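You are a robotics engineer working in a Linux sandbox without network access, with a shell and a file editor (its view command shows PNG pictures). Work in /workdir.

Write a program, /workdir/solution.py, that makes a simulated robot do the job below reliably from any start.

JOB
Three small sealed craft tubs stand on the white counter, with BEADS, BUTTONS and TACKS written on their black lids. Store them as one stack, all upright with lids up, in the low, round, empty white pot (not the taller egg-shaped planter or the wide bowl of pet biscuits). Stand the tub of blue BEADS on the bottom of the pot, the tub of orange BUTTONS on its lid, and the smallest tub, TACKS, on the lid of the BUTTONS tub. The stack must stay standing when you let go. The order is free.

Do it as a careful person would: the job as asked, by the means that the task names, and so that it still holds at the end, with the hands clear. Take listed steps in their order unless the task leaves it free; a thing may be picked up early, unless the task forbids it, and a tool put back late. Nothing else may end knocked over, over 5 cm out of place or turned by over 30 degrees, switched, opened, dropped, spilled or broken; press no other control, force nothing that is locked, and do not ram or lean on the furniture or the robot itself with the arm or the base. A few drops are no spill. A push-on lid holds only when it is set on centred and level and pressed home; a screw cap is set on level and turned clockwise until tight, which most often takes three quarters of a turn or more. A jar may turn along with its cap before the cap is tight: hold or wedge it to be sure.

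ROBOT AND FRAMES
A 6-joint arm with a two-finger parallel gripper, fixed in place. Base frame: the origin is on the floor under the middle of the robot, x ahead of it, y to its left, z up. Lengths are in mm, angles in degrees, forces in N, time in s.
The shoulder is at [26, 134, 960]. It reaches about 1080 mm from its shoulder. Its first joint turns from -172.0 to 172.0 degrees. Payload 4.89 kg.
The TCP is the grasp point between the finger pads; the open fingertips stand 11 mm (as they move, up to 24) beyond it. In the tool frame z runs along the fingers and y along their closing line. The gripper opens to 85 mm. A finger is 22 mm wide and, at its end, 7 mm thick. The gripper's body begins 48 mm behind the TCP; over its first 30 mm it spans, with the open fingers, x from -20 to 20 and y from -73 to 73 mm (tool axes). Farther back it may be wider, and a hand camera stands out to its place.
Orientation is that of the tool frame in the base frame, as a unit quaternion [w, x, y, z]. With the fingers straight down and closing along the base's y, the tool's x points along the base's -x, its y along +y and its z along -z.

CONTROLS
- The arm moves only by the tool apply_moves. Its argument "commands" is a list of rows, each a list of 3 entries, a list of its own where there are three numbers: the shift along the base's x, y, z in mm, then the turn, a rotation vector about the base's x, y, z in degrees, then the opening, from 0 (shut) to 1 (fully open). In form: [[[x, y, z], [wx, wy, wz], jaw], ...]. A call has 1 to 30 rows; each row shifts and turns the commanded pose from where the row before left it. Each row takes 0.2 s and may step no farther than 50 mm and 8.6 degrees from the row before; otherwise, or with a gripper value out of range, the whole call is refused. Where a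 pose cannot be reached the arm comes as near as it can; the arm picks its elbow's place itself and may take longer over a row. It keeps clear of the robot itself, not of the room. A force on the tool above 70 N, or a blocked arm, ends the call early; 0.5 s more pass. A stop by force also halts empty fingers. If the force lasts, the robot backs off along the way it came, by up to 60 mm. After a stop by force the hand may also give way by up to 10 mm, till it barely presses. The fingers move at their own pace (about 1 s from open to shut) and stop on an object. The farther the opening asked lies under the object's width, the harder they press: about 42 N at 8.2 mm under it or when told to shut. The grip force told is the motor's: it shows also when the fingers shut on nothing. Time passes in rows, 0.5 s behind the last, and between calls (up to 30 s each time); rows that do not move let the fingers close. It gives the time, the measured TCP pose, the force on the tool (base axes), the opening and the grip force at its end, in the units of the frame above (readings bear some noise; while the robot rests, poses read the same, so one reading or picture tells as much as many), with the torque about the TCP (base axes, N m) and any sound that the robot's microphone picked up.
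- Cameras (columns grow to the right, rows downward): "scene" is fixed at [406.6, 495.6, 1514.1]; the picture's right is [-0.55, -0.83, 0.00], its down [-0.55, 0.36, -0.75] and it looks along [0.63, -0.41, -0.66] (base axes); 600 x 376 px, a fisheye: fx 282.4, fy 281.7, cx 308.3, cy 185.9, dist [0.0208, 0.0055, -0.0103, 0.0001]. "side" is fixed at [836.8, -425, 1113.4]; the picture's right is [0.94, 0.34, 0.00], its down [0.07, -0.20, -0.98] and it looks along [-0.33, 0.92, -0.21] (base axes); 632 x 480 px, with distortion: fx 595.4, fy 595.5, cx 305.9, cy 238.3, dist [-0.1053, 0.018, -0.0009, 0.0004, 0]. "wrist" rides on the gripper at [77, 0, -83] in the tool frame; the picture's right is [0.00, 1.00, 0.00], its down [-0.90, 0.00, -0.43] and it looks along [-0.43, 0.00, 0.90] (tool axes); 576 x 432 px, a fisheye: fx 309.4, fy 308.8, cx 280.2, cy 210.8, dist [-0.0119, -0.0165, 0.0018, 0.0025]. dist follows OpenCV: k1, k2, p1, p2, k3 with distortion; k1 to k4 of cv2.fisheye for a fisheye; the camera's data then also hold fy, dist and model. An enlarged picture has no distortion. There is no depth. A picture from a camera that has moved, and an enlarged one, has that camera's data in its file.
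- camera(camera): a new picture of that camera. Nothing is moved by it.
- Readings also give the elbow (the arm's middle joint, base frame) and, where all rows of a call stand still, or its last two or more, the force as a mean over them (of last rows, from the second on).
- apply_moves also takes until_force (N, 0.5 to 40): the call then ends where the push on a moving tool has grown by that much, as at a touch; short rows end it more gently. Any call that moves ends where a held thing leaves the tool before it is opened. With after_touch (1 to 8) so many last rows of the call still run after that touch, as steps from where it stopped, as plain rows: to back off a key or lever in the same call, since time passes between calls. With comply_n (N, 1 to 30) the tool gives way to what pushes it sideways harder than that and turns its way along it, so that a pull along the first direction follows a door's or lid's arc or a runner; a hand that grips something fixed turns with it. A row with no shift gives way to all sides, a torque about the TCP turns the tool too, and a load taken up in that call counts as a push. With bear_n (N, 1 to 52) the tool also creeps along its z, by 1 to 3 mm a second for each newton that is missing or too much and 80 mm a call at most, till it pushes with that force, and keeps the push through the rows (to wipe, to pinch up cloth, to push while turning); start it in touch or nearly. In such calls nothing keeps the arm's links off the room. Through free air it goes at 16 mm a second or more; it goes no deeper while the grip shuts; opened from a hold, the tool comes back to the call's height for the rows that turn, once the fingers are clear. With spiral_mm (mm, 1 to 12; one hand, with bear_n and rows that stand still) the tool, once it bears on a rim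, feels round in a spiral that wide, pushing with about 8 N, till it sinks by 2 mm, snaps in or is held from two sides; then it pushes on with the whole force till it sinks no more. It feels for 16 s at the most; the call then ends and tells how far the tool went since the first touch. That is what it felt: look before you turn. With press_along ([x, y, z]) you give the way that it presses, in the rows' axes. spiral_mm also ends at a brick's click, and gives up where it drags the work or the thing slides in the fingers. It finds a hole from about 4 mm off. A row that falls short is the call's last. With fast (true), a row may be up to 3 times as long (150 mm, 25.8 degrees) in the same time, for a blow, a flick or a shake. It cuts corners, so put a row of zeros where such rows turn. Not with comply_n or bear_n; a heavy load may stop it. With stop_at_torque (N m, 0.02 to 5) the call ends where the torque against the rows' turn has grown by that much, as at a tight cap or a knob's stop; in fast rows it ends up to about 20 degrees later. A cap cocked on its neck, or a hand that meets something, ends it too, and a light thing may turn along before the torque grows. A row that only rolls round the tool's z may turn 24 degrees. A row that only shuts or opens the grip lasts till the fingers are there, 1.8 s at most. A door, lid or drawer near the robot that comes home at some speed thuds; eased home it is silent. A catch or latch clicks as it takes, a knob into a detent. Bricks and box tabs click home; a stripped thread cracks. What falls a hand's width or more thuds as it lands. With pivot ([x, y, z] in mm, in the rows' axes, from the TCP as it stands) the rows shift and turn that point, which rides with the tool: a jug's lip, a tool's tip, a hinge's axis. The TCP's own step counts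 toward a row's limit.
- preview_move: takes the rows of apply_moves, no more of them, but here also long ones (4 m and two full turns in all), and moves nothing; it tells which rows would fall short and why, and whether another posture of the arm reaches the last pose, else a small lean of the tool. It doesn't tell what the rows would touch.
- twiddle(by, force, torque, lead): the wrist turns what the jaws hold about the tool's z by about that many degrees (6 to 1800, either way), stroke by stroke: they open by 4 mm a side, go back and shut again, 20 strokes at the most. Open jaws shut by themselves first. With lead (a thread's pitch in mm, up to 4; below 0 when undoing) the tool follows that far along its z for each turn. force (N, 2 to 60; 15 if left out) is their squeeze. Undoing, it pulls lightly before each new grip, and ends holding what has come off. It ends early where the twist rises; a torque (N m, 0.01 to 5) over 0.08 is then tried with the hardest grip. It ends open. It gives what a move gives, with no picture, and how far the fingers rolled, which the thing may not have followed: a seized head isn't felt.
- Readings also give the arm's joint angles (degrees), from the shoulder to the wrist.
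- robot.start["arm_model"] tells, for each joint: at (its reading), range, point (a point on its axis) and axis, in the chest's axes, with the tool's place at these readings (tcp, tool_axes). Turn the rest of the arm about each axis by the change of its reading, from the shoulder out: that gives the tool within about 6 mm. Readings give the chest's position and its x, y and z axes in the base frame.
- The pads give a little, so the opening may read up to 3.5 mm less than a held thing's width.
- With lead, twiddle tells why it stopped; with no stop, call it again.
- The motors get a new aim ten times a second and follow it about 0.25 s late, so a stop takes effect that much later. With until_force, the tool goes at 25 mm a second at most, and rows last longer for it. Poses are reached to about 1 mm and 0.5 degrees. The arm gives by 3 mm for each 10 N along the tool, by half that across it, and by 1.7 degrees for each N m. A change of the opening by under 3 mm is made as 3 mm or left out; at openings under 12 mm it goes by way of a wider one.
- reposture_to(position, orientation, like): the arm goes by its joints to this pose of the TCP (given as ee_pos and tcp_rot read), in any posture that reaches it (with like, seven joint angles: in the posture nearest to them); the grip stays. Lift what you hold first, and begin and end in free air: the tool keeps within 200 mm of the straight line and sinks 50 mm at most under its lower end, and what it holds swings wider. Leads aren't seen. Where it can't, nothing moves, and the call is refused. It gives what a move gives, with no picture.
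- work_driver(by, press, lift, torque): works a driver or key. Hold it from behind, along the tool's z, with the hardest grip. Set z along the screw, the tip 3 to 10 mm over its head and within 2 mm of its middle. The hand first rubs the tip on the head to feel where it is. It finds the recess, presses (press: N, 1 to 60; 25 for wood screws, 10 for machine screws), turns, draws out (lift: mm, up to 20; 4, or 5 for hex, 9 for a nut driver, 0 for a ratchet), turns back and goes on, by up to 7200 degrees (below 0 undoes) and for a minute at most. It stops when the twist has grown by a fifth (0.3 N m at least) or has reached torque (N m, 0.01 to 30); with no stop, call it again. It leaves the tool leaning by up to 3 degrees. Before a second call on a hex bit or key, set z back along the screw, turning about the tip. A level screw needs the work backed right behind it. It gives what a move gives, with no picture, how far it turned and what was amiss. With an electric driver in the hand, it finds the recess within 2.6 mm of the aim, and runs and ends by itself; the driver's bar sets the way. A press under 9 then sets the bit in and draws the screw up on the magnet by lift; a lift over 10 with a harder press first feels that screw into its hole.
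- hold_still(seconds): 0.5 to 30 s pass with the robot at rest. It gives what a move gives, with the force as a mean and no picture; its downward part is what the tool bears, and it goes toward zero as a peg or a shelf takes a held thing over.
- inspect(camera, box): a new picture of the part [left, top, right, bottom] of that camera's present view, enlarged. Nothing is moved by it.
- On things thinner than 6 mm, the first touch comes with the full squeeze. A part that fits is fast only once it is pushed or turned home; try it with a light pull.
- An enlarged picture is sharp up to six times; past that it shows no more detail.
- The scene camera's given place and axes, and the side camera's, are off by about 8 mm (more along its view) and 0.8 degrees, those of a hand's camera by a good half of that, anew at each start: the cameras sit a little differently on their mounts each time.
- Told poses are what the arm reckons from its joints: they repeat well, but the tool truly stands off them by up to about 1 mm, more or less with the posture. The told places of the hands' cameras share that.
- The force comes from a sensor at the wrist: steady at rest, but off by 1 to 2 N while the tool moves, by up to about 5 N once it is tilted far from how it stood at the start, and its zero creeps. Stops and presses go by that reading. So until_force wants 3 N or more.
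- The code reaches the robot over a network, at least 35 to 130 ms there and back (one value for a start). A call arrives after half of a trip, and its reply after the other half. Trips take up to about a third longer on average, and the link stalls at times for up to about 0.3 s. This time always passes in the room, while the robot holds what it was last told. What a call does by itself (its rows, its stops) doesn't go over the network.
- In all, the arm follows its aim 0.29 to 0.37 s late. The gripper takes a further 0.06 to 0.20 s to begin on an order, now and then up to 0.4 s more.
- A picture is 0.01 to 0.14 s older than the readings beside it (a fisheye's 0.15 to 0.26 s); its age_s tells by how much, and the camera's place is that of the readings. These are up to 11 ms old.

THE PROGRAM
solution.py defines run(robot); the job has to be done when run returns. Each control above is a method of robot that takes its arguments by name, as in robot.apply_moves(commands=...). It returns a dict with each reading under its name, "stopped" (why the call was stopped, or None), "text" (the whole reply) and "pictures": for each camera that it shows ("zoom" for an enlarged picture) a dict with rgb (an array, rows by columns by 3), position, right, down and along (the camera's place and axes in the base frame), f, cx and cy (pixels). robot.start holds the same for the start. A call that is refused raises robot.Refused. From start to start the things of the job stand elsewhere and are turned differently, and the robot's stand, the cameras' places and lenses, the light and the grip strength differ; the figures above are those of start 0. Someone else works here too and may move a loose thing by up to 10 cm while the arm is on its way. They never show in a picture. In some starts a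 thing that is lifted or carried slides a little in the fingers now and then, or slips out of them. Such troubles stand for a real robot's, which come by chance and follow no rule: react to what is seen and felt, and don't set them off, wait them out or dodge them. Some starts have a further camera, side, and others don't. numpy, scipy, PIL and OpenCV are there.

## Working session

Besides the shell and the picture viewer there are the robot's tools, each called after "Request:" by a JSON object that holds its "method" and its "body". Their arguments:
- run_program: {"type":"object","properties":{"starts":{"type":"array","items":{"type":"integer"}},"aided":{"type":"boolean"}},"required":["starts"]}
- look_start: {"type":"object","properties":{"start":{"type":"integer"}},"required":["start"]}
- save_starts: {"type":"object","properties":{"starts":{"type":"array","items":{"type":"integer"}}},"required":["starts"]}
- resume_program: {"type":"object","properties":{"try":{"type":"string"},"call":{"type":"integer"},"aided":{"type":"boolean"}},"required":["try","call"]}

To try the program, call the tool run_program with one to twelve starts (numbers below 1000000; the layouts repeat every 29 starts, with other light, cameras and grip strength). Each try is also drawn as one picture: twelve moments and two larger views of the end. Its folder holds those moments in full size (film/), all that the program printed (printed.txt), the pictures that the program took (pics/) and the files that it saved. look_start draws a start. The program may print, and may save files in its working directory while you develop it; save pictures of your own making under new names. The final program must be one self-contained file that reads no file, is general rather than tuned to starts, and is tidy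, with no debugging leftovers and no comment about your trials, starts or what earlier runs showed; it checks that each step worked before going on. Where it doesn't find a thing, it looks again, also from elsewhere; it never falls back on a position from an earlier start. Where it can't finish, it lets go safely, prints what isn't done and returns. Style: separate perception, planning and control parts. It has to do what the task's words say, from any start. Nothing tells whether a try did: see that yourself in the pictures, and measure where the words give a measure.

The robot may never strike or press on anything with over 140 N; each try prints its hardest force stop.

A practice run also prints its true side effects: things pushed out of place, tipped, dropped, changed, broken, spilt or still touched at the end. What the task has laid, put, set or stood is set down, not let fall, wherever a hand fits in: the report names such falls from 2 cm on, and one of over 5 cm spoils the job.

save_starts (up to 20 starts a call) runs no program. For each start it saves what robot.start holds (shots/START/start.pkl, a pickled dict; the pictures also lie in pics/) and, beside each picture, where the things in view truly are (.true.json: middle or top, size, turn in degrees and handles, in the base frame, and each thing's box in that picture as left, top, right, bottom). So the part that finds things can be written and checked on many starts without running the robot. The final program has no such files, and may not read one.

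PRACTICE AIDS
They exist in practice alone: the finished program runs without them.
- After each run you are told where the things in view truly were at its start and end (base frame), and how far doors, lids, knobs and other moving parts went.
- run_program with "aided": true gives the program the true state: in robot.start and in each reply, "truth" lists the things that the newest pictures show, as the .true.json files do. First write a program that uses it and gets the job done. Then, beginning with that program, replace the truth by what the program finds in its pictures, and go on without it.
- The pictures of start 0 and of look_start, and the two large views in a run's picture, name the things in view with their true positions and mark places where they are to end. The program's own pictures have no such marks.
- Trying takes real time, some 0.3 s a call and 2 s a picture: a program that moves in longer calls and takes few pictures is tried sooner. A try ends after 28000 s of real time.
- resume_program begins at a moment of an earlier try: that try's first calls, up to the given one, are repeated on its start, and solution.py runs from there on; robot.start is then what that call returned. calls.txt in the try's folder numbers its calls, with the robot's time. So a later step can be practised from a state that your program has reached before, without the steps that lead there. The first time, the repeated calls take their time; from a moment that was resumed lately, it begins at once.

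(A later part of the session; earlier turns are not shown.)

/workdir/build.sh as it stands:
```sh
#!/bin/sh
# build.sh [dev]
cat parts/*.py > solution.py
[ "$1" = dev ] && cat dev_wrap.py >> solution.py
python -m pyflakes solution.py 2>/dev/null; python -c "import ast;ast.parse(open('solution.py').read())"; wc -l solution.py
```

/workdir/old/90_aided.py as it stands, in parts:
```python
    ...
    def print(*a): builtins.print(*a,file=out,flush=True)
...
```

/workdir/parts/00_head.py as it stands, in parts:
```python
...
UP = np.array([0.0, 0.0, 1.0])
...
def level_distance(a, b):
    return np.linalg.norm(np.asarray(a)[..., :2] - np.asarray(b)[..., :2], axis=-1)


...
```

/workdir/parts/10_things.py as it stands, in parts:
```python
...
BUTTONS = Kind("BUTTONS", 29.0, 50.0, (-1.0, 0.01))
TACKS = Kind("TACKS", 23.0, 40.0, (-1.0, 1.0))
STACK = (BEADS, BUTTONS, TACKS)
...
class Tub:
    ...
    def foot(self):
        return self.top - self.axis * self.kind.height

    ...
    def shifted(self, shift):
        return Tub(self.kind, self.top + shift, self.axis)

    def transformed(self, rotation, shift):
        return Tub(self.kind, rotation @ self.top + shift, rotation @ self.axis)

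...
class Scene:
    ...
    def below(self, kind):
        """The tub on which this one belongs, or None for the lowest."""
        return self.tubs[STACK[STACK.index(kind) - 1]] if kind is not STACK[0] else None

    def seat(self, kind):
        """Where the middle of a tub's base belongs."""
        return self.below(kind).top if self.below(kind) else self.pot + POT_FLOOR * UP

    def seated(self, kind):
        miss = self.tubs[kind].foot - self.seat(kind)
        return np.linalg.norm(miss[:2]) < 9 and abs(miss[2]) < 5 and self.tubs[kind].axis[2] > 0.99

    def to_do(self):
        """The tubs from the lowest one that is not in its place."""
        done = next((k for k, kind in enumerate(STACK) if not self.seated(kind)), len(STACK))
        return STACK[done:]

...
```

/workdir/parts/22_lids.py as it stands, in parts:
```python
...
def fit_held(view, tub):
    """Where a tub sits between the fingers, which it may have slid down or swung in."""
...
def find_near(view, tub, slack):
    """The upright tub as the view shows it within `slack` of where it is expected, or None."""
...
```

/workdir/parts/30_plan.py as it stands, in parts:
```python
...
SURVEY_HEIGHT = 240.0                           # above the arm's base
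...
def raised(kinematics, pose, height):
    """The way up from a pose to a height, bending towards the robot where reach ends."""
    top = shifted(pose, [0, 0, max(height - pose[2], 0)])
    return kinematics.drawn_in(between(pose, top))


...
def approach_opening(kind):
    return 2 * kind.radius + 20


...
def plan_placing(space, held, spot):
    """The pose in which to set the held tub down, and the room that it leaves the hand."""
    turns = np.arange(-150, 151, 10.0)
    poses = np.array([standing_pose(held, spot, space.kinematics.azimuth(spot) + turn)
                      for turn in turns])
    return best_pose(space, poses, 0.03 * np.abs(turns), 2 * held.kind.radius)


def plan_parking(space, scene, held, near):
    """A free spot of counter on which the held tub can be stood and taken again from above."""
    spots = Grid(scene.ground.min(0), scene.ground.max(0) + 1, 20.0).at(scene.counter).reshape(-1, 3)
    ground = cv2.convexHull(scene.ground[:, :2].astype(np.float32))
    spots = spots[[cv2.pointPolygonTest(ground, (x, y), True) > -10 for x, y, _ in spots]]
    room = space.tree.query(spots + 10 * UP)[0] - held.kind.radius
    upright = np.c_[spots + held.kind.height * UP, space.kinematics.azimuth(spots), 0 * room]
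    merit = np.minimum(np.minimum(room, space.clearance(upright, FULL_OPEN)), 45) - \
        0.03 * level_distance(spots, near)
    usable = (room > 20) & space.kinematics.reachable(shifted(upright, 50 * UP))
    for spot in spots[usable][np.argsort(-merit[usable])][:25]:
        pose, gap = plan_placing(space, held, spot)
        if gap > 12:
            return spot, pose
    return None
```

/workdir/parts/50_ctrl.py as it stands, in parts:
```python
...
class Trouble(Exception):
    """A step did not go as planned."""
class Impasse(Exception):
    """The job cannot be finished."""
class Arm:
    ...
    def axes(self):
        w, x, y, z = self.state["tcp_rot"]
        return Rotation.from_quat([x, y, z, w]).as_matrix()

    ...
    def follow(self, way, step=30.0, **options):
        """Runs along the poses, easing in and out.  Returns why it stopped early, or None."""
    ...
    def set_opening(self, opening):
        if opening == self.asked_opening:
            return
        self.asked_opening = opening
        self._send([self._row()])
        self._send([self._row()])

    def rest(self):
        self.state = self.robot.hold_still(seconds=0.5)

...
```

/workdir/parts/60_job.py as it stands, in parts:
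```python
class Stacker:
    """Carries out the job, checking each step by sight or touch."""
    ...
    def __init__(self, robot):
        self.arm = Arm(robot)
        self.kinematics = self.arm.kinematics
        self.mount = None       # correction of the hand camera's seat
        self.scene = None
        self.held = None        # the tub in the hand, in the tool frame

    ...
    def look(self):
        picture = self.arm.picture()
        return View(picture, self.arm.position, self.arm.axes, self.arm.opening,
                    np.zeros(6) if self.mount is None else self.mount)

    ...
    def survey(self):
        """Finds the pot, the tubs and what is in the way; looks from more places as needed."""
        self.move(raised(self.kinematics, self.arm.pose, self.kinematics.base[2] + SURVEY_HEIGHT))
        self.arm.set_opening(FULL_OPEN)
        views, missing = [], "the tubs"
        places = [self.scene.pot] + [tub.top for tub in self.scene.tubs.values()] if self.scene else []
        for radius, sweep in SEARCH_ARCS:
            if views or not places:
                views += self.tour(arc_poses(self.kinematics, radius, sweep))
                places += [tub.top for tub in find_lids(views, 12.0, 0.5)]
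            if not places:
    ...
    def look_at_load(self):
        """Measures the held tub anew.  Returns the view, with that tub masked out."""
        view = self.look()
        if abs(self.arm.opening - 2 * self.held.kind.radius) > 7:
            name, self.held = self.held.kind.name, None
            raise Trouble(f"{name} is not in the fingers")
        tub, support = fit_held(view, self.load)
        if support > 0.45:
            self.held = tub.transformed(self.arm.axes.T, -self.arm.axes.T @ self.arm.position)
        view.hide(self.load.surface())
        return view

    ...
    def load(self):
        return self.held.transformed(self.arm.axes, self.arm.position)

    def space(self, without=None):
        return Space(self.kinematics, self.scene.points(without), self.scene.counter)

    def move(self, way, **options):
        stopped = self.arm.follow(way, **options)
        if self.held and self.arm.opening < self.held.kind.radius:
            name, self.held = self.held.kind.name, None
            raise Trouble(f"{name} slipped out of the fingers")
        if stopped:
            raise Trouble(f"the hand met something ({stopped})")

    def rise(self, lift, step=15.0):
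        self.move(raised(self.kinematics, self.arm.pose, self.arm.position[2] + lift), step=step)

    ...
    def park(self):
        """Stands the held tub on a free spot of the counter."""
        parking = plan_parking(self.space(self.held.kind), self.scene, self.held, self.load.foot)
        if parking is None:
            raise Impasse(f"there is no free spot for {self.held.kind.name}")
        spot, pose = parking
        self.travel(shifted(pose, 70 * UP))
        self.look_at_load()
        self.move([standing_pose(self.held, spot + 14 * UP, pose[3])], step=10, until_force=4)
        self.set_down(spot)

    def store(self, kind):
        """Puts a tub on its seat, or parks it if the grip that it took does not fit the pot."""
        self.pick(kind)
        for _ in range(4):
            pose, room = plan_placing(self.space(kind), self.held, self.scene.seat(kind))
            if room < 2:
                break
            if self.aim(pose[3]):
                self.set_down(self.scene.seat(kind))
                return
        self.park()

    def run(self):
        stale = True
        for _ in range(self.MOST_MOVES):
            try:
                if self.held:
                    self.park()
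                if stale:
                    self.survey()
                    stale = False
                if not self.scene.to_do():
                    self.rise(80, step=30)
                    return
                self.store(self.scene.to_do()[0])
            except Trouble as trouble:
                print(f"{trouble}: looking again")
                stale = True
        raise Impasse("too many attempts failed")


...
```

```bash
cd /workdir && sed -i 's/if room < 2:/if room < 5:/' parts/60_job.py && ./build.sh dev
```

```text
1242 solution.py
```

Request:
{"method": "run_program", "body": {"starts": [0,3,22], "aided": true}}

```text
start 0: the program ran to its end; ended at 199 s after 143 calls; force stops 0; side effects: none; picture: runs/008_start0/film.png
truly, at the start (base frame, mm): bead pot middle [801.0, 503.0, 800.0], turned -114.0 degrees; glazed pot top [456.0, 436.0, 775.0], turned -145.0 degrees; button pot middle [626.0, 360.0, 795.0], turned 142.0 degrees; tack pot middle [747.0, 232.0, 790.0], turned 172.0 degrees; glazed pot middle [456.0, 436.0, 816.0], turned -145.0 degrees; key fob middle [686.0, 156.0, 776.0], turned -65.0 degrees; yellow basket middle [453.0, 269.0, 657.0], turned -57.0 degrees; litter bin lid middle [455.0, 279.0, 615.0], turned to -0.0 degrees (shut 0.0, open 80.0)
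truly, at the end (base frame, mm): bead pot middle [457.0, 436.0, 805.0], turned -100.0 degrees; button pot middle [457.0, 435.0, 860.0], turned 157.0 degrees; tack pot middle [457.0, 435.0, 905.0], turned -160.0 degrees; glazed pot middle [456.0, 436.0, 816.0], turned -145.0 degrees; round planter middle [619.0, 548.0, 845.0], turned -45.0 degrees; pet biscuit middle [301.0, 661.0, 780.0], turned -45.0 degrees; speckled bowl middle [276.0, 686.0, 809.0], turned -45.0 degrees; pet biscuit middle [250.0, 661.0, 780.0], turned -135.0 degrees; pet biscuit middle [276.0, 686.0, 780.0], turned -45.0 degrees; pet biscuit middle [301.0, 711.0, 780.0], turned 45.0 degrees; cookie middle [512.0, 805.0, 839.0], turned -45.0 degrees
truly, parts that move: litter bin lid turns from 0 (shut) to 80 (open) degrees: -0 at the start, -0 to -0 on the way, -0 at the end; cookie box lid turns from 0 (shut) to 110 (open) degrees: -0 at the start, -0 to -0 on the way, -0 at the end; cookie box lid turns from 0 (shut) to 110 (open) degrees: -0 at the start, -0 to -0 on the way, -0 at the end; cookie box lid turns from 0 (shut) to 110 (open) degrees: -0 at the start, -0 to -0 on the way, -0 at the end; remote down button slides from 0 (shut) to 3 (open) mm: -0 at the start, -0 to -0 on the way, -0 at the end
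BEADS, BUTTONS and TACKS stand as one stack in the pot.

start 3: the program ran to its end; ended at 317 s after 225 calls; force stops 0; side effects: none; picture: runs/008_start3/film.png
truly, at the start (base frame, mm): bead pot middle [827.0, 344.0, 800.0], turned 18.0 degrees; button pot middle [786.0, 246.0, 795.0], turned 92.0 degrees; tack pot middle [808.0, 440.0, 790.0], turned 114.0 degrees; speckled bowl middle [346.0, 686.0, 809.0], turned -45.0 degrees; pet biscuit middle [321.0, 661.0, 780.0], turned -135.0 degrees; pet biscuit middle [372.0, 661.0, 780.0], turned -45.0 degrees; pet biscuit middle [346.0, 686.0, 780.0], turned -45.0 degrees; pet biscuit middle [321.0, 711.0, 780.0], turned 135.0 degrees; pet biscuit middle [372.0, 711.0, 780.0], turned 45.0 degrees; tall tumbler middle [354.0, 856.0, 875.0], turned -45.0 degrees; glazed pot middle [546.0, 409.0, 816.0], turned 155.0 degrees
truly, at the end (base frame, mm): bead pot middle [546.0, 407.0, 805.0], turned 40.0 degrees; button pot middle [545.0, 407.0, 860.0], turned 107.0 degrees; tack pot middle [544.0, 407.0, 905.0], turned 148.0 degrees; glazed pot middle [546.0, 409.0, 816.0], turned 155.0 degrees; round planter middle [689.0, 548.0, 845.0], turned -45.0 degrees; pet biscuit middle [372.0, 661.0, 780.0], turned -45.0 degrees; speckled bowl middle [346.0, 686.0, 809.0], turned -45.0 degrees
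truly, parts that move: cookie box lid turns from 0 (shut) to 110 (open) degrees: -0 at the start, -0 to -0 on the way, -0 at the end; litter bin lid turns from 0 (shut) to 80 (open) degrees: -0 at the start, -0 to -0 on the way, -0 at the end
BEADS slipped out of the fingers: looking again
BUTTONS slipped out of the fingers: looking again
BEADS, BUTTONS and TACKS stand as one stack in the pot.

start 22: the program ran to its end; ended at 252 s after 175 calls; force stops 0; side effects: none; picture: runs/008_start22/film.png
truly, at the start (base frame, mm): bead pot middle [856.0, -235.0, 800.0], turned 94.0 degrees; button pot middle [605.0, -116.0, 795.0], turned -18.0 degrees; tack pot middle [739.0, 74.0, 790.0], turned -45.0 degrees; paper towel roll middle [651.0, -311.0, 918.0], turned -135.0 degrees; torch middle [392.0, -286.0, 792.0], turned -73.0 degrees; paper towel stand middle [651.0, -311.0, 950.0], turned -95.0 degrees; power bank middle [361.0, -452.0, 778.0], turned -133.0 degrees; plant stake middle [262.0, -361.0, 772.0], turned -132.0 degrees; bag of glass beads middle [438.0, -106.0, 820.0], turned -115.0 degrees; trash bag box middle [492.0, -633.0, 842.0], turned -139.0 degrees; pack of folded trash bags middle [492.0, -633.0, 828.0], turned -139.0 degrees
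truly, at the end (base frame, mm): bead pot middle [824.0, 266.0, 805.0], turned 104.0 degrees; button pot middle [824.0, 265.0, 860.0], turned 13.0 degrees; tack pot middle [824.0, 265.0, 905.0], turned -32.0 degrees; glazed pot middle [824.0, 265.0, 816.0], turned -135.0 degrees; round planter middle [902.0, 89.0, 845.0], turned -135.0 degrees; pet biscuit middle [1014.0, 406.0, 780.0], turned -135.0 degrees; speckled bowl middle [1039.0, 432.0, 809.0], turned -135.0 degrees; pet biscuit middle [1014.0, 457.0, 780.0], turned 135.0 degrees; pet biscuit middle [1039.0, 432.0, 780.0], turned -135.0 degrees; pet biscuit middle [1065.0, 406.0, 780.0], turned -45.0 degrees; cookie middle [1158.0, 196.0, 839.0], turned -135.0 degrees; cookie middle [1149.0, 136.0, 839.0], turned -35.0 degrees; cookie box lid middle [1176.0, 131.0, 877.0], turned to -0.0 degrees (shut 0.0, open 110.0); pet biscuit middle [1065.0, 457.0, 780.0], turned 45.0 degrees; cookie middle [1139.0, 75.0, 839.0], turned 65.0 degrees
truly, parts that move: cookie box lid turns from 0 (shut) to 110 (open) degrees: -0 at the start, -0 to -0 on the way, -0 at the end; remote down button slides from 0 (shut) to 3 (open) mm: -0 at the start, -0 to -0 on the way, -0 at the end; remote up button slides from 0 (shut) to 3 (open) mm: -0 at the start, -0 to -0 on the way, -0 at the end; litter bin lid turns from 0 (shut) to 80 (open) degrees: -0 at the start, -0 to -0 on the way, -0 at the end; cookie box lid turns from 0 (shut) to 110 (open) degrees: -0 at the start, -0 to -0 on the way, -0 at the end; cookie box lid turns from 0 (shut) to 110 (open) degrees: -0 at the start, -0 to -0 on the way, -0 at the end
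BEADS is not where it was: looking again
BEADS, BUTTONS and TACKS stand as one stack in the pot.
```

```bash
cd /workdir && cut -c1-200 runs/008_start22/detail.txt | head -70; grep -A6 '!!' runs/008_start3/detail.txt | cut -c1-200; head -3 runs/008_start3/printed.txt; ls runs/008_start3
```

```text
   0.0 survey ()
  17.1    find_lids -> (BUT[ 593.3 -112.7  833.4], TAC[723.   72.9 822.4], BEA[ 837.  -229.8  839.4])
  44.9    calibrate_mount -> [ 1.   3.5  6.  -0.7 -0.1 -0.3]
  44.9    find_lids -> (TAC[738.1  74.3 809.8], BUT[ 604.7 -115.8  820. ], BEA[ 854.9 -234.5  830.2])
  44.9    counter_height -> 769.98
  44.9    find_vessel -> [821.4 265.6 770. ]
  44.9    place_tubs -> (TAC[738.1  74.3 809.8], BUT[ 604.7 -115.8  820. ], BEA[ 854.9 -234.5  830.2])
  44.9    find_vessel -> [900.3  88.6 770. ]
  44.9    find_roll -> [ 650.1 -310.7  770. ]
  44.9 store (BEADS)
  44.9 pick (BEADS)
  44.9    plan_grasp -> ([ 854.9 -234.5  833.2   63.6  -36. ], 25.01)
  65.9  look12 [ 854.  -235.   933.    63.6  -35.9] w 78.4 F [0.1, 1.5, 2.6] bea[ 856. -235.  800.] but[ 605. -116.  795.] tac[739.  74. 790.]
  65.9    find_near -> BEA[ 854.5 -234.4  830.4]
  68.9  look13 [ 854.6 -234.   869.2   63.6  -35.9] w 78.4 F [-0.2, 1.4, 2.1] bea[ 907. -157.  800.] but[ 605. -116.  795.] tac[739.  74. 790.]
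  68.9    find_near -> None
  68.9 !! pick Trouble('BEADS is not where it was') [ 854.6 -234.   869.2   63.6  -35.9] 78.4
  68.9 !! store Trouble('BEADS is not where it was') [ 854.6 -234.   869.2   63.6  -35.9] 78.4
  68.9 survey ()
  98.8    find_lids -> (BUT[ 604.7 -115.8  819.3], TAC[738.2  74.3 809.5], BEA[ 906.  -156.6  830.2])
  98.8    find_vessel -> [821.5 265.7 770. ]
  98.8    place_tubs -> (BUT[ 604.7 -115.8  819.3], TAC[738.2  74.3 809.5], BEA[ 906.  -156.6  830.2])
  98.8    find_vessel -> [899.8  88.5 770. ]
  98.8    find_roll -> [ 650.1 -312.2  770. ]
  98.8 store (BEADS)
  98.8 pick (BEADS)
  98.8    plan_grasp -> ([ 906.  -156.6  833.2    9.5   -9. ], 12.88)
 116.0  look21 [ 899.2 -154.9  932.9    9.3   -9. ] w 78.4 F [0.2, 0.4, -0.2] bea[ 907. -157.  800.] but[ 605. -116.  795.] tac[739.  74. 790.]
 116.0    find_near -> BEA[ 906.  -156.3  831. ]
 119.1  look22 [ 905.4 -156.7  868.9    9.8   -9.2] w 78.4 F [0.2, 0.5, -0.1] bea[ 907. -157.  800.] but[ 605. -116.  795.] tac[739.  74. 790.]
 119.1    find_near -> BEA[ 905.7 -156.4  830.9]
 122.4  look23 [ 905.5 -156.5  834.2    9.8   -9. ] w 78.4 F [0.3, 0.7, 0.4] bea[ 907. -157.  800.] but[ 605. -116.  795.] tac[739.  74. 790.]
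 122.4    find_near -> BEA[ 906.1 -156.3  830.8]
 128.3  look24 [ 905.6 -156.7  863.6    9.4   -9. ] w 57.7 F [0.5, 0.6, -1.7] bea[ 907. -157.  829.] but[ 605. -116.  795.] tac[739.  74. 790.]
 128.3    fit_held -> (BEA[ 905.6 -156.3  860.8], 0.63)
 128.3    plan_placing -> ([821.5 265.5 837.7  19.2  -9. ], 6.84)
 128.3 aim (19.25)
 135.8  look25 [822.3 265.6 949.9  19.2  -8.9] w 57.7 F [0.6, 0.3, -0.4] bea[824. 265. 916.]t1 but[ 605. -116.  795.] tac[739.  74. 790.] gla[824. 265. 816.]
 135.8    fit_held -> (BEA[822.5 266.2 946.8], 0.70)
 135.8    find_vessel -> [822.7 266.5 770. ]
 142.2  look26 [822.8 266.8 852.3  19.2  -8.6] w 57.7 F [0.4, 0.5, -1.0] bea[824. 267. 818.]t1 but[ 605. -116.  795.] tac[739.  74. 790.] gla[824. 265. 816.]
 142.2    fit_held -> (BEA[822.8 267.4 849. ], 1.00)
 142.2    find_vessel -> [822.7 265.8 770. ]
 142.2 set_down ([822.7 266.5 775. ])
 147.6  look27 [822.4 265.4 839.5  19.2  -9.4] w 57.7 F [0.2, 0.9, 0.2] bea[824. 266. 805.]t1 but[ 605. -116.  795.] tac[739.  74. 790.] gla[824. 265. 816.]
 147.6    fit_held -> (BEA[822.4 266.3 836.3], 1.00)
 156.9  look28 [822.3 265.6 929.3  19.3  -9. ] w 85.2 F [0.5, 0.6, -0.3] bea[824. 266. 805.] but[ 605. -116.  795.] tac[739.  74. 790.] gla[824. 265. 816.]
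 156.9    find_near -> BEA[822.3 266.  836.6]
 156.9 store (BUTTONS)
 156.9 pick (BUTTONS)
 156.9    plan_grasp -> ([ 604.7 -115.8  813.3  -12.     0. ], 31.09)
 167.6  look29 [ 604.5 -115.2  913.7  -11.9   -0.1] w 78.4 F [-0.1, 0.4, -0.1] bea[824. 266. 805.] but[ 605. -116.  795.] tac[739.  74. 790.]
 167.6    find_near -> BUT[ 604.4 -115.4  820.3]
 170.5  look30 [ 604.9 -115.6  849.4  -11.9   -0. ] w 78.4 F [0.1, 0.0, -0.1] bea[824. 266. 805.] but[ 605. -116.  795.] tac[739.  74. 790.]
 170.5    find_near -> BUT[ 604.3 -115.1  820.6]
 173.9  look31 [ 604.4 -115.7  814.7  -12.     0. ] w 78.4 F [0.1, 0.0, -0.1] bea[824. 266. 805.] but[ 605. -116.  795.] tac[739.  74. 790.] gla[824. 265. 816.]
 173.9    find_near -> BUT[ 604.5 -115.3  820.4]
 179.7  look32 [ 604.  -115.2  843.9  -11.9   -0. ] w 56.7 F [0.1, -0.1, -1.6] bea[824. 266. 805.] but[ 605. -116.  824.]t1 tac[739.  74. 790.]
 179.7    fit_held -> (BUT[ 604.2 -115.6  849.7], 0.90)
 179.7    plan_placing -> ([822.  266.1 880.8  19.2   0. ], 24.45)
 179.7 aim (19.25)
 186.4  look33 [822.1 265.4 931.4  19.2   0.1] w 56.7 F [0.1, -0.2, -1.1] bea[824. 266. 805.] but[823. 266. 911.] tac[739.  74. 790.] gla[824. 265. 816.]
 186.4    fit_held -> (BUT[821.9 266.1 937. ], 0.93)
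 186.4    find_vessel -> [822.6 266.5 770. ]
 186.4    find_near -> BEA[822.1 266.1 837.3]
 190.4  look34 [822.5 265.6 896.   19.2  -0.3] w 56.7 F [0.0, 0.2, -1.2] bea[824. 266. 805.] but[823. 266. 876.] tac[739.  74. 790.] gla[824. 265. 816.]
 190.4    fit_held -> (BUT[822.4 266.1 901.6], 0.90)
 190.4    find_vessel -> [822.5 266.2 770. ]
 190.4 set_down ([822.1 266.1 837.3])
 196.4  look35 [822.7 265.1 880.1  19.2   0.1] w 56.7 F [0.3, -0.1, 0.2] bea[824. 266. 805.] but[824. 265. 860.] tac[739.  74. 790.] gla[824. 265. 816.]
  78.0 !! aim Trouble('BEADS slipped out of the fingers') [828.5 344.9 956.4  24.1   0.1] 12.5
  78.0 !! store Trouble('BEADS slipped out of the fingers') [828.5 344.9 956.4  24.1   0.1] 12.5
  78.0 survey ()
 109.0    find_lids -> (BUT[786.8 247.  819.7], BEA[827.1 345.  830.5], TAC[807.9 440.3 809.6])
 109.0    find_vessel -> [547.8 408.4 769.6]
 109.0    place_tubs -> (BUT[786.8 247.  819.7], BEA[827.1 345.  830.5], TAC[807.9 440.3 809.6])
 109.0    find_vessel -> [691.1 547.4 769.6]
 109.0    find_roll -> [1089.2  297.7  769.6]
--
 185.0 !! aim Trouble('BUTTONS slipped out of the fingers') [755.8 268.5 956.7  21.6  -0.4] 0.0
 185.0 !! store Trouble('BUTTONS slipped out of the fingers') [755.8 268.5 956.7  21.6  -0.4] 0.0
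 185.0 survey ()
 218.2    find_lids -> (BUT[750.7 268.1 820. ], BEA[547.1 407.6 835.8], BUT[547.1 407.6 835.8], TAC[807.6 440.2 810.5])
 218.2    find_vessel -> [547.5 408.5 769.6]
 218.2    place_tubs -> (BUT[750.7 268.1 820. ], BEA[547.1 407.6 834.6], TAC[807.6 440.2 810.5])
 218.2    find_vessel -> [691.  547.4 769.6]
 218.2    find_roll -> [1089.8  298.3  769.6]
BEADS slipped out of the fingers: looking again
BUTTONS slipped out of the fingers: looking again
BEADS, BUTTONS and TACKS stand as one stack in the pot.
calls.txt
detail.txt
film
film.png
log.pkl
pics
printed.txt
solution.py
```

View /workdir/runs/008_start22/film.png

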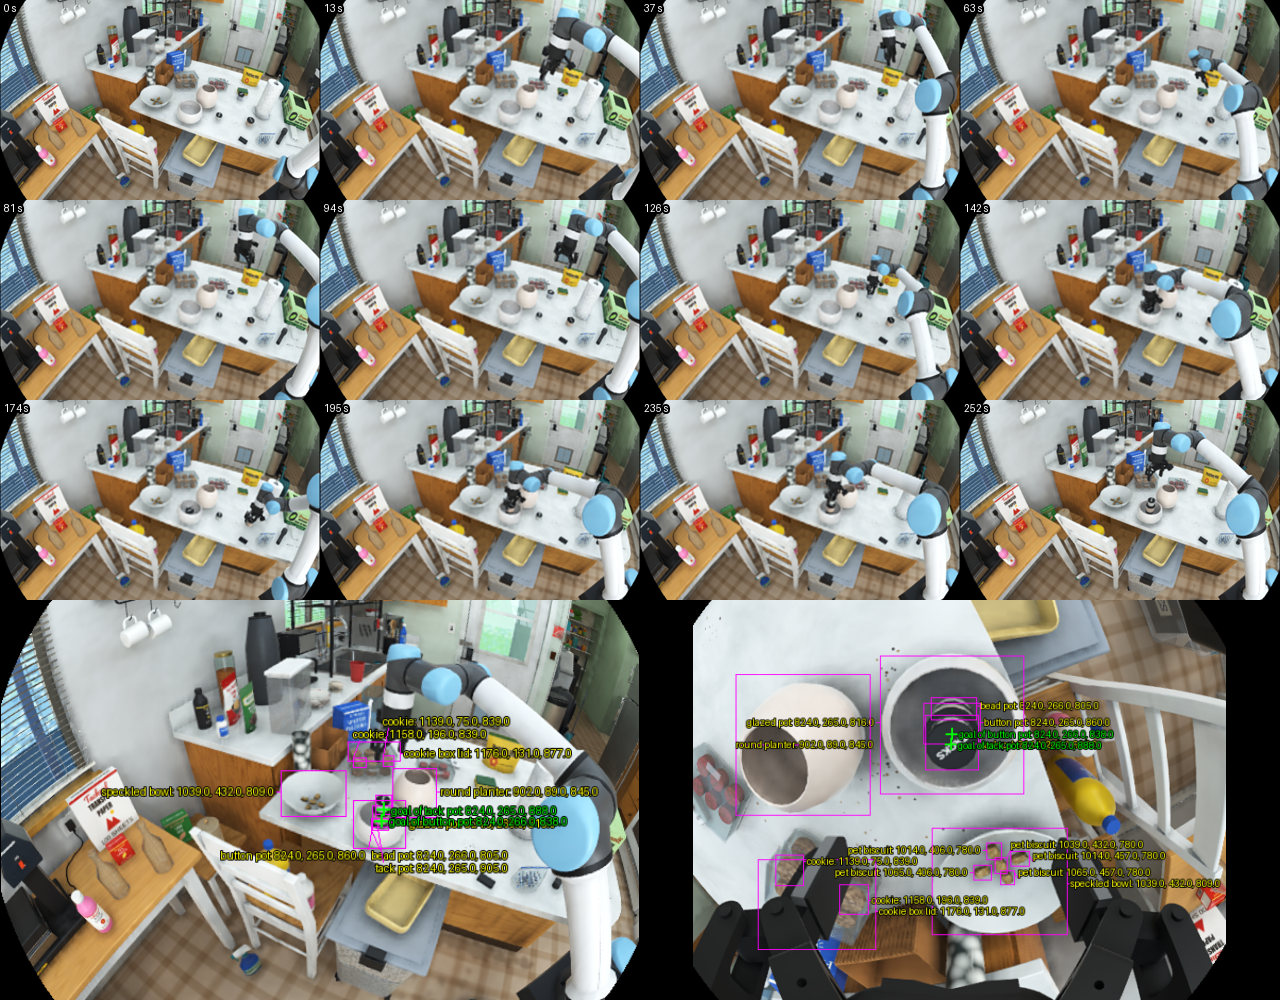

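```bash
cd /workdir && python - <<'EOF'
s=open('parts/60_job.py').read()
s=s.replace('''        view = self.look()
        if abs(self.arm.opening - 2 * self.held.kind.radius) > 7:
            name, self.held = self.held.kind.name, None
            raise Trouble(f"{name} is not in the fingers")
        tub, support = fit_held(view, self.load)
        if support > 0.45:
            self.held = tub.transformed(self.arm.axes.T, -self.arm.axes.T @ self.arm.position)
''','''        view = self.look()
        self.check_grip()
        tub, support = fit_held(view, self.load)
        if support > 0.45:
            self.hold(tub)
''')
s=s.replace('''        stopped = self.arm.follow(way, **options)
        if self.held and self.arm.opening < self.held.kind.radius:
            name, self.held = self.held.kind.name, None
            raise Trouble(f"{name} slipped out of the fingers")
        if stopped:
''','''        stopped = self.arm.follow(way, **options)
        if stopped:
            self.arm.rest()
        self.check_grip()
        if stopped:
''')
s=s.replace('''    def space(self''','''    def hold(self, tub):
        self.held = tub.transformed(self.arm.axes.T, -self.arm.axes.T @ self.arm.position)

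    def check_grip(self):
        if self.held and self.arm.opening < self.held.kind.radius:
            name, self.held = self.held.kind.name, None
            raise Trouble(f"{name} slipped out of the fingers")

    def space(self''')
s=s.replace('''        self.held = tub.transformed(self.arm.axes.T, -self.arm.axes.T @ self.arm.position)
        self.rise(30)
''','''        if abs(self.arm.opening - 2 * kind.radius + 2) > 5:
            self.arm.set_opening(approach_opening(kind))
            raise Trouble(f"the fingers did not close on {kind.name}")
        self.hold(tub)
        self.rise(30)
''')
s=s.replace('''        """Stands the held tub on a free spot of the counter."""
        parking = plan_parking(self.space(self.held.kind), self.scene, self.held, self.load.foot)
        if parking is None:
            raise Impasse(f"there is no free spot for {self.held.kind.name}")
        spot, pose = parking
''','''        """Stands the held tub on a free spot of the counter, or else back where it came from."""
        space, origin = self.space(self.held.kind), self.scene.tubs[self.held.kind].foot
        spot = plan_parking(space, self.scene, self.held, origin)
        pose, _ = plan_placing(space, self.held, spot)
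        if pose is None:
            raise Trouble(f"there is no free spot for {self.held.kind.name}")
''')
s=s[:s.index("    def run(self):")]+'''    def check_stack(self):
        """Draws back and sees that the stack still stands."""
        self.rise(70, step=30)
        if find_near(self.look(), self.scene.tubs[STACK[-1]], 6) is None:
            raise Trouble("the stack does not stand as it was left")

    def run(self):
        stale = True
        for _ in range(self.MOST_MOVES):
            try:
                if self.held:
                    self.park()
                if stale:
                    self.survey()
                    stale = False
                if self.scene.to_do():
                    self.store(self.scene.to_do()[0])
                if not self.scene.to_do():
                    self.check_stack()
                    return
            except Trouble as trouble:
                print(f"Trying again: {trouble}.")
                stale = True
        raise Impasse("too many attempts failed")

    def withdraw(self):
        """Lowers whatever is still held until it rests on something, lets go and draws back."""
        if self.held:
            drop = self.load.foot[2] - self.scene.counter + 5
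            self.arm.follow([shifted(self.arm.pose, -drop * UP)], step=4, until_force=3)
            self.arm.set_opening(self.arm.opening + 12)
        self.arm.follow(raised(self.kinematics, self.arm.pose, self.survey_level))


def run(robot):
    stacker = Stacker(robot)
    try:
        stacker.run()
        print("BEADS, BUTTONS and TACKS stand as one stack in the pot.")
    except (Impasse, robot.Refused) as reason:
        stacker.withdraw()
        left = stacker.scene.to_do() if stacker.scene else STACK
        names = ", ".join(kind.name for kind in left or STACK)
        print(f"Not done, or not confirmed: stacking {names} in the pot ({reason}).")
'''
s=s.replace("self.arm.pose, self.kinematics.base[2] + SURVEY_HEIGHT))","self.arm.pose, self.survey_level))")
s=s.replace('''        self.mount = None ''','''        self.survey_level = self.kinematics.base[2] + SURVEY_HEIGHT
        self.mount = None ''')
open('parts/60_job.py','w').write(s)
s=open('parts/30_plan.py').read()
s=s.replace('''def plan_parking(space, scene, held, near):
    """A free spot of counter on which the held tub can be stood and taken again from above."""''','''def plan_parking(space, scene, held, origin):
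    """A free spot of counter from which the held tub can be taken upright; else its origin."""''')
s=s.replace("level_distance(spots, near)","level_distance(spots, origin)")
s=s.replace('''        pose, gap = plan_placing(space, held, spot)
        if gap > 12:
            return spot, pose
    return None
''','''        if plan_placing(space, held, spot)[1] > 12:
            return spot
    return origin
''')
open('parts/30_plan.py','w').write(s)
s=open('parts/10_things.py').read()
s=s.replace('''        miss = self.tubs[kind].foot - self.seat(kind)
        return np.linalg.norm(miss[:2]) < 9 and abs(miss[2]) < 5 and self.tubs[kind].axis[2] > 0.99
''','''        tub, seat, slack = self.tubs[kind], self.seat(kind), 8 if self.below(kind) else 18
        return (level_distance(tub.foot, seat) < slack and abs(tub.foot[2] - seat[2]) < 6
                and tub.axis[2] > 0.99)
''')
open('parts/10_things.py','w').write(s)
EOF
./build.sh dev
```

```text
1271 solution.py
```

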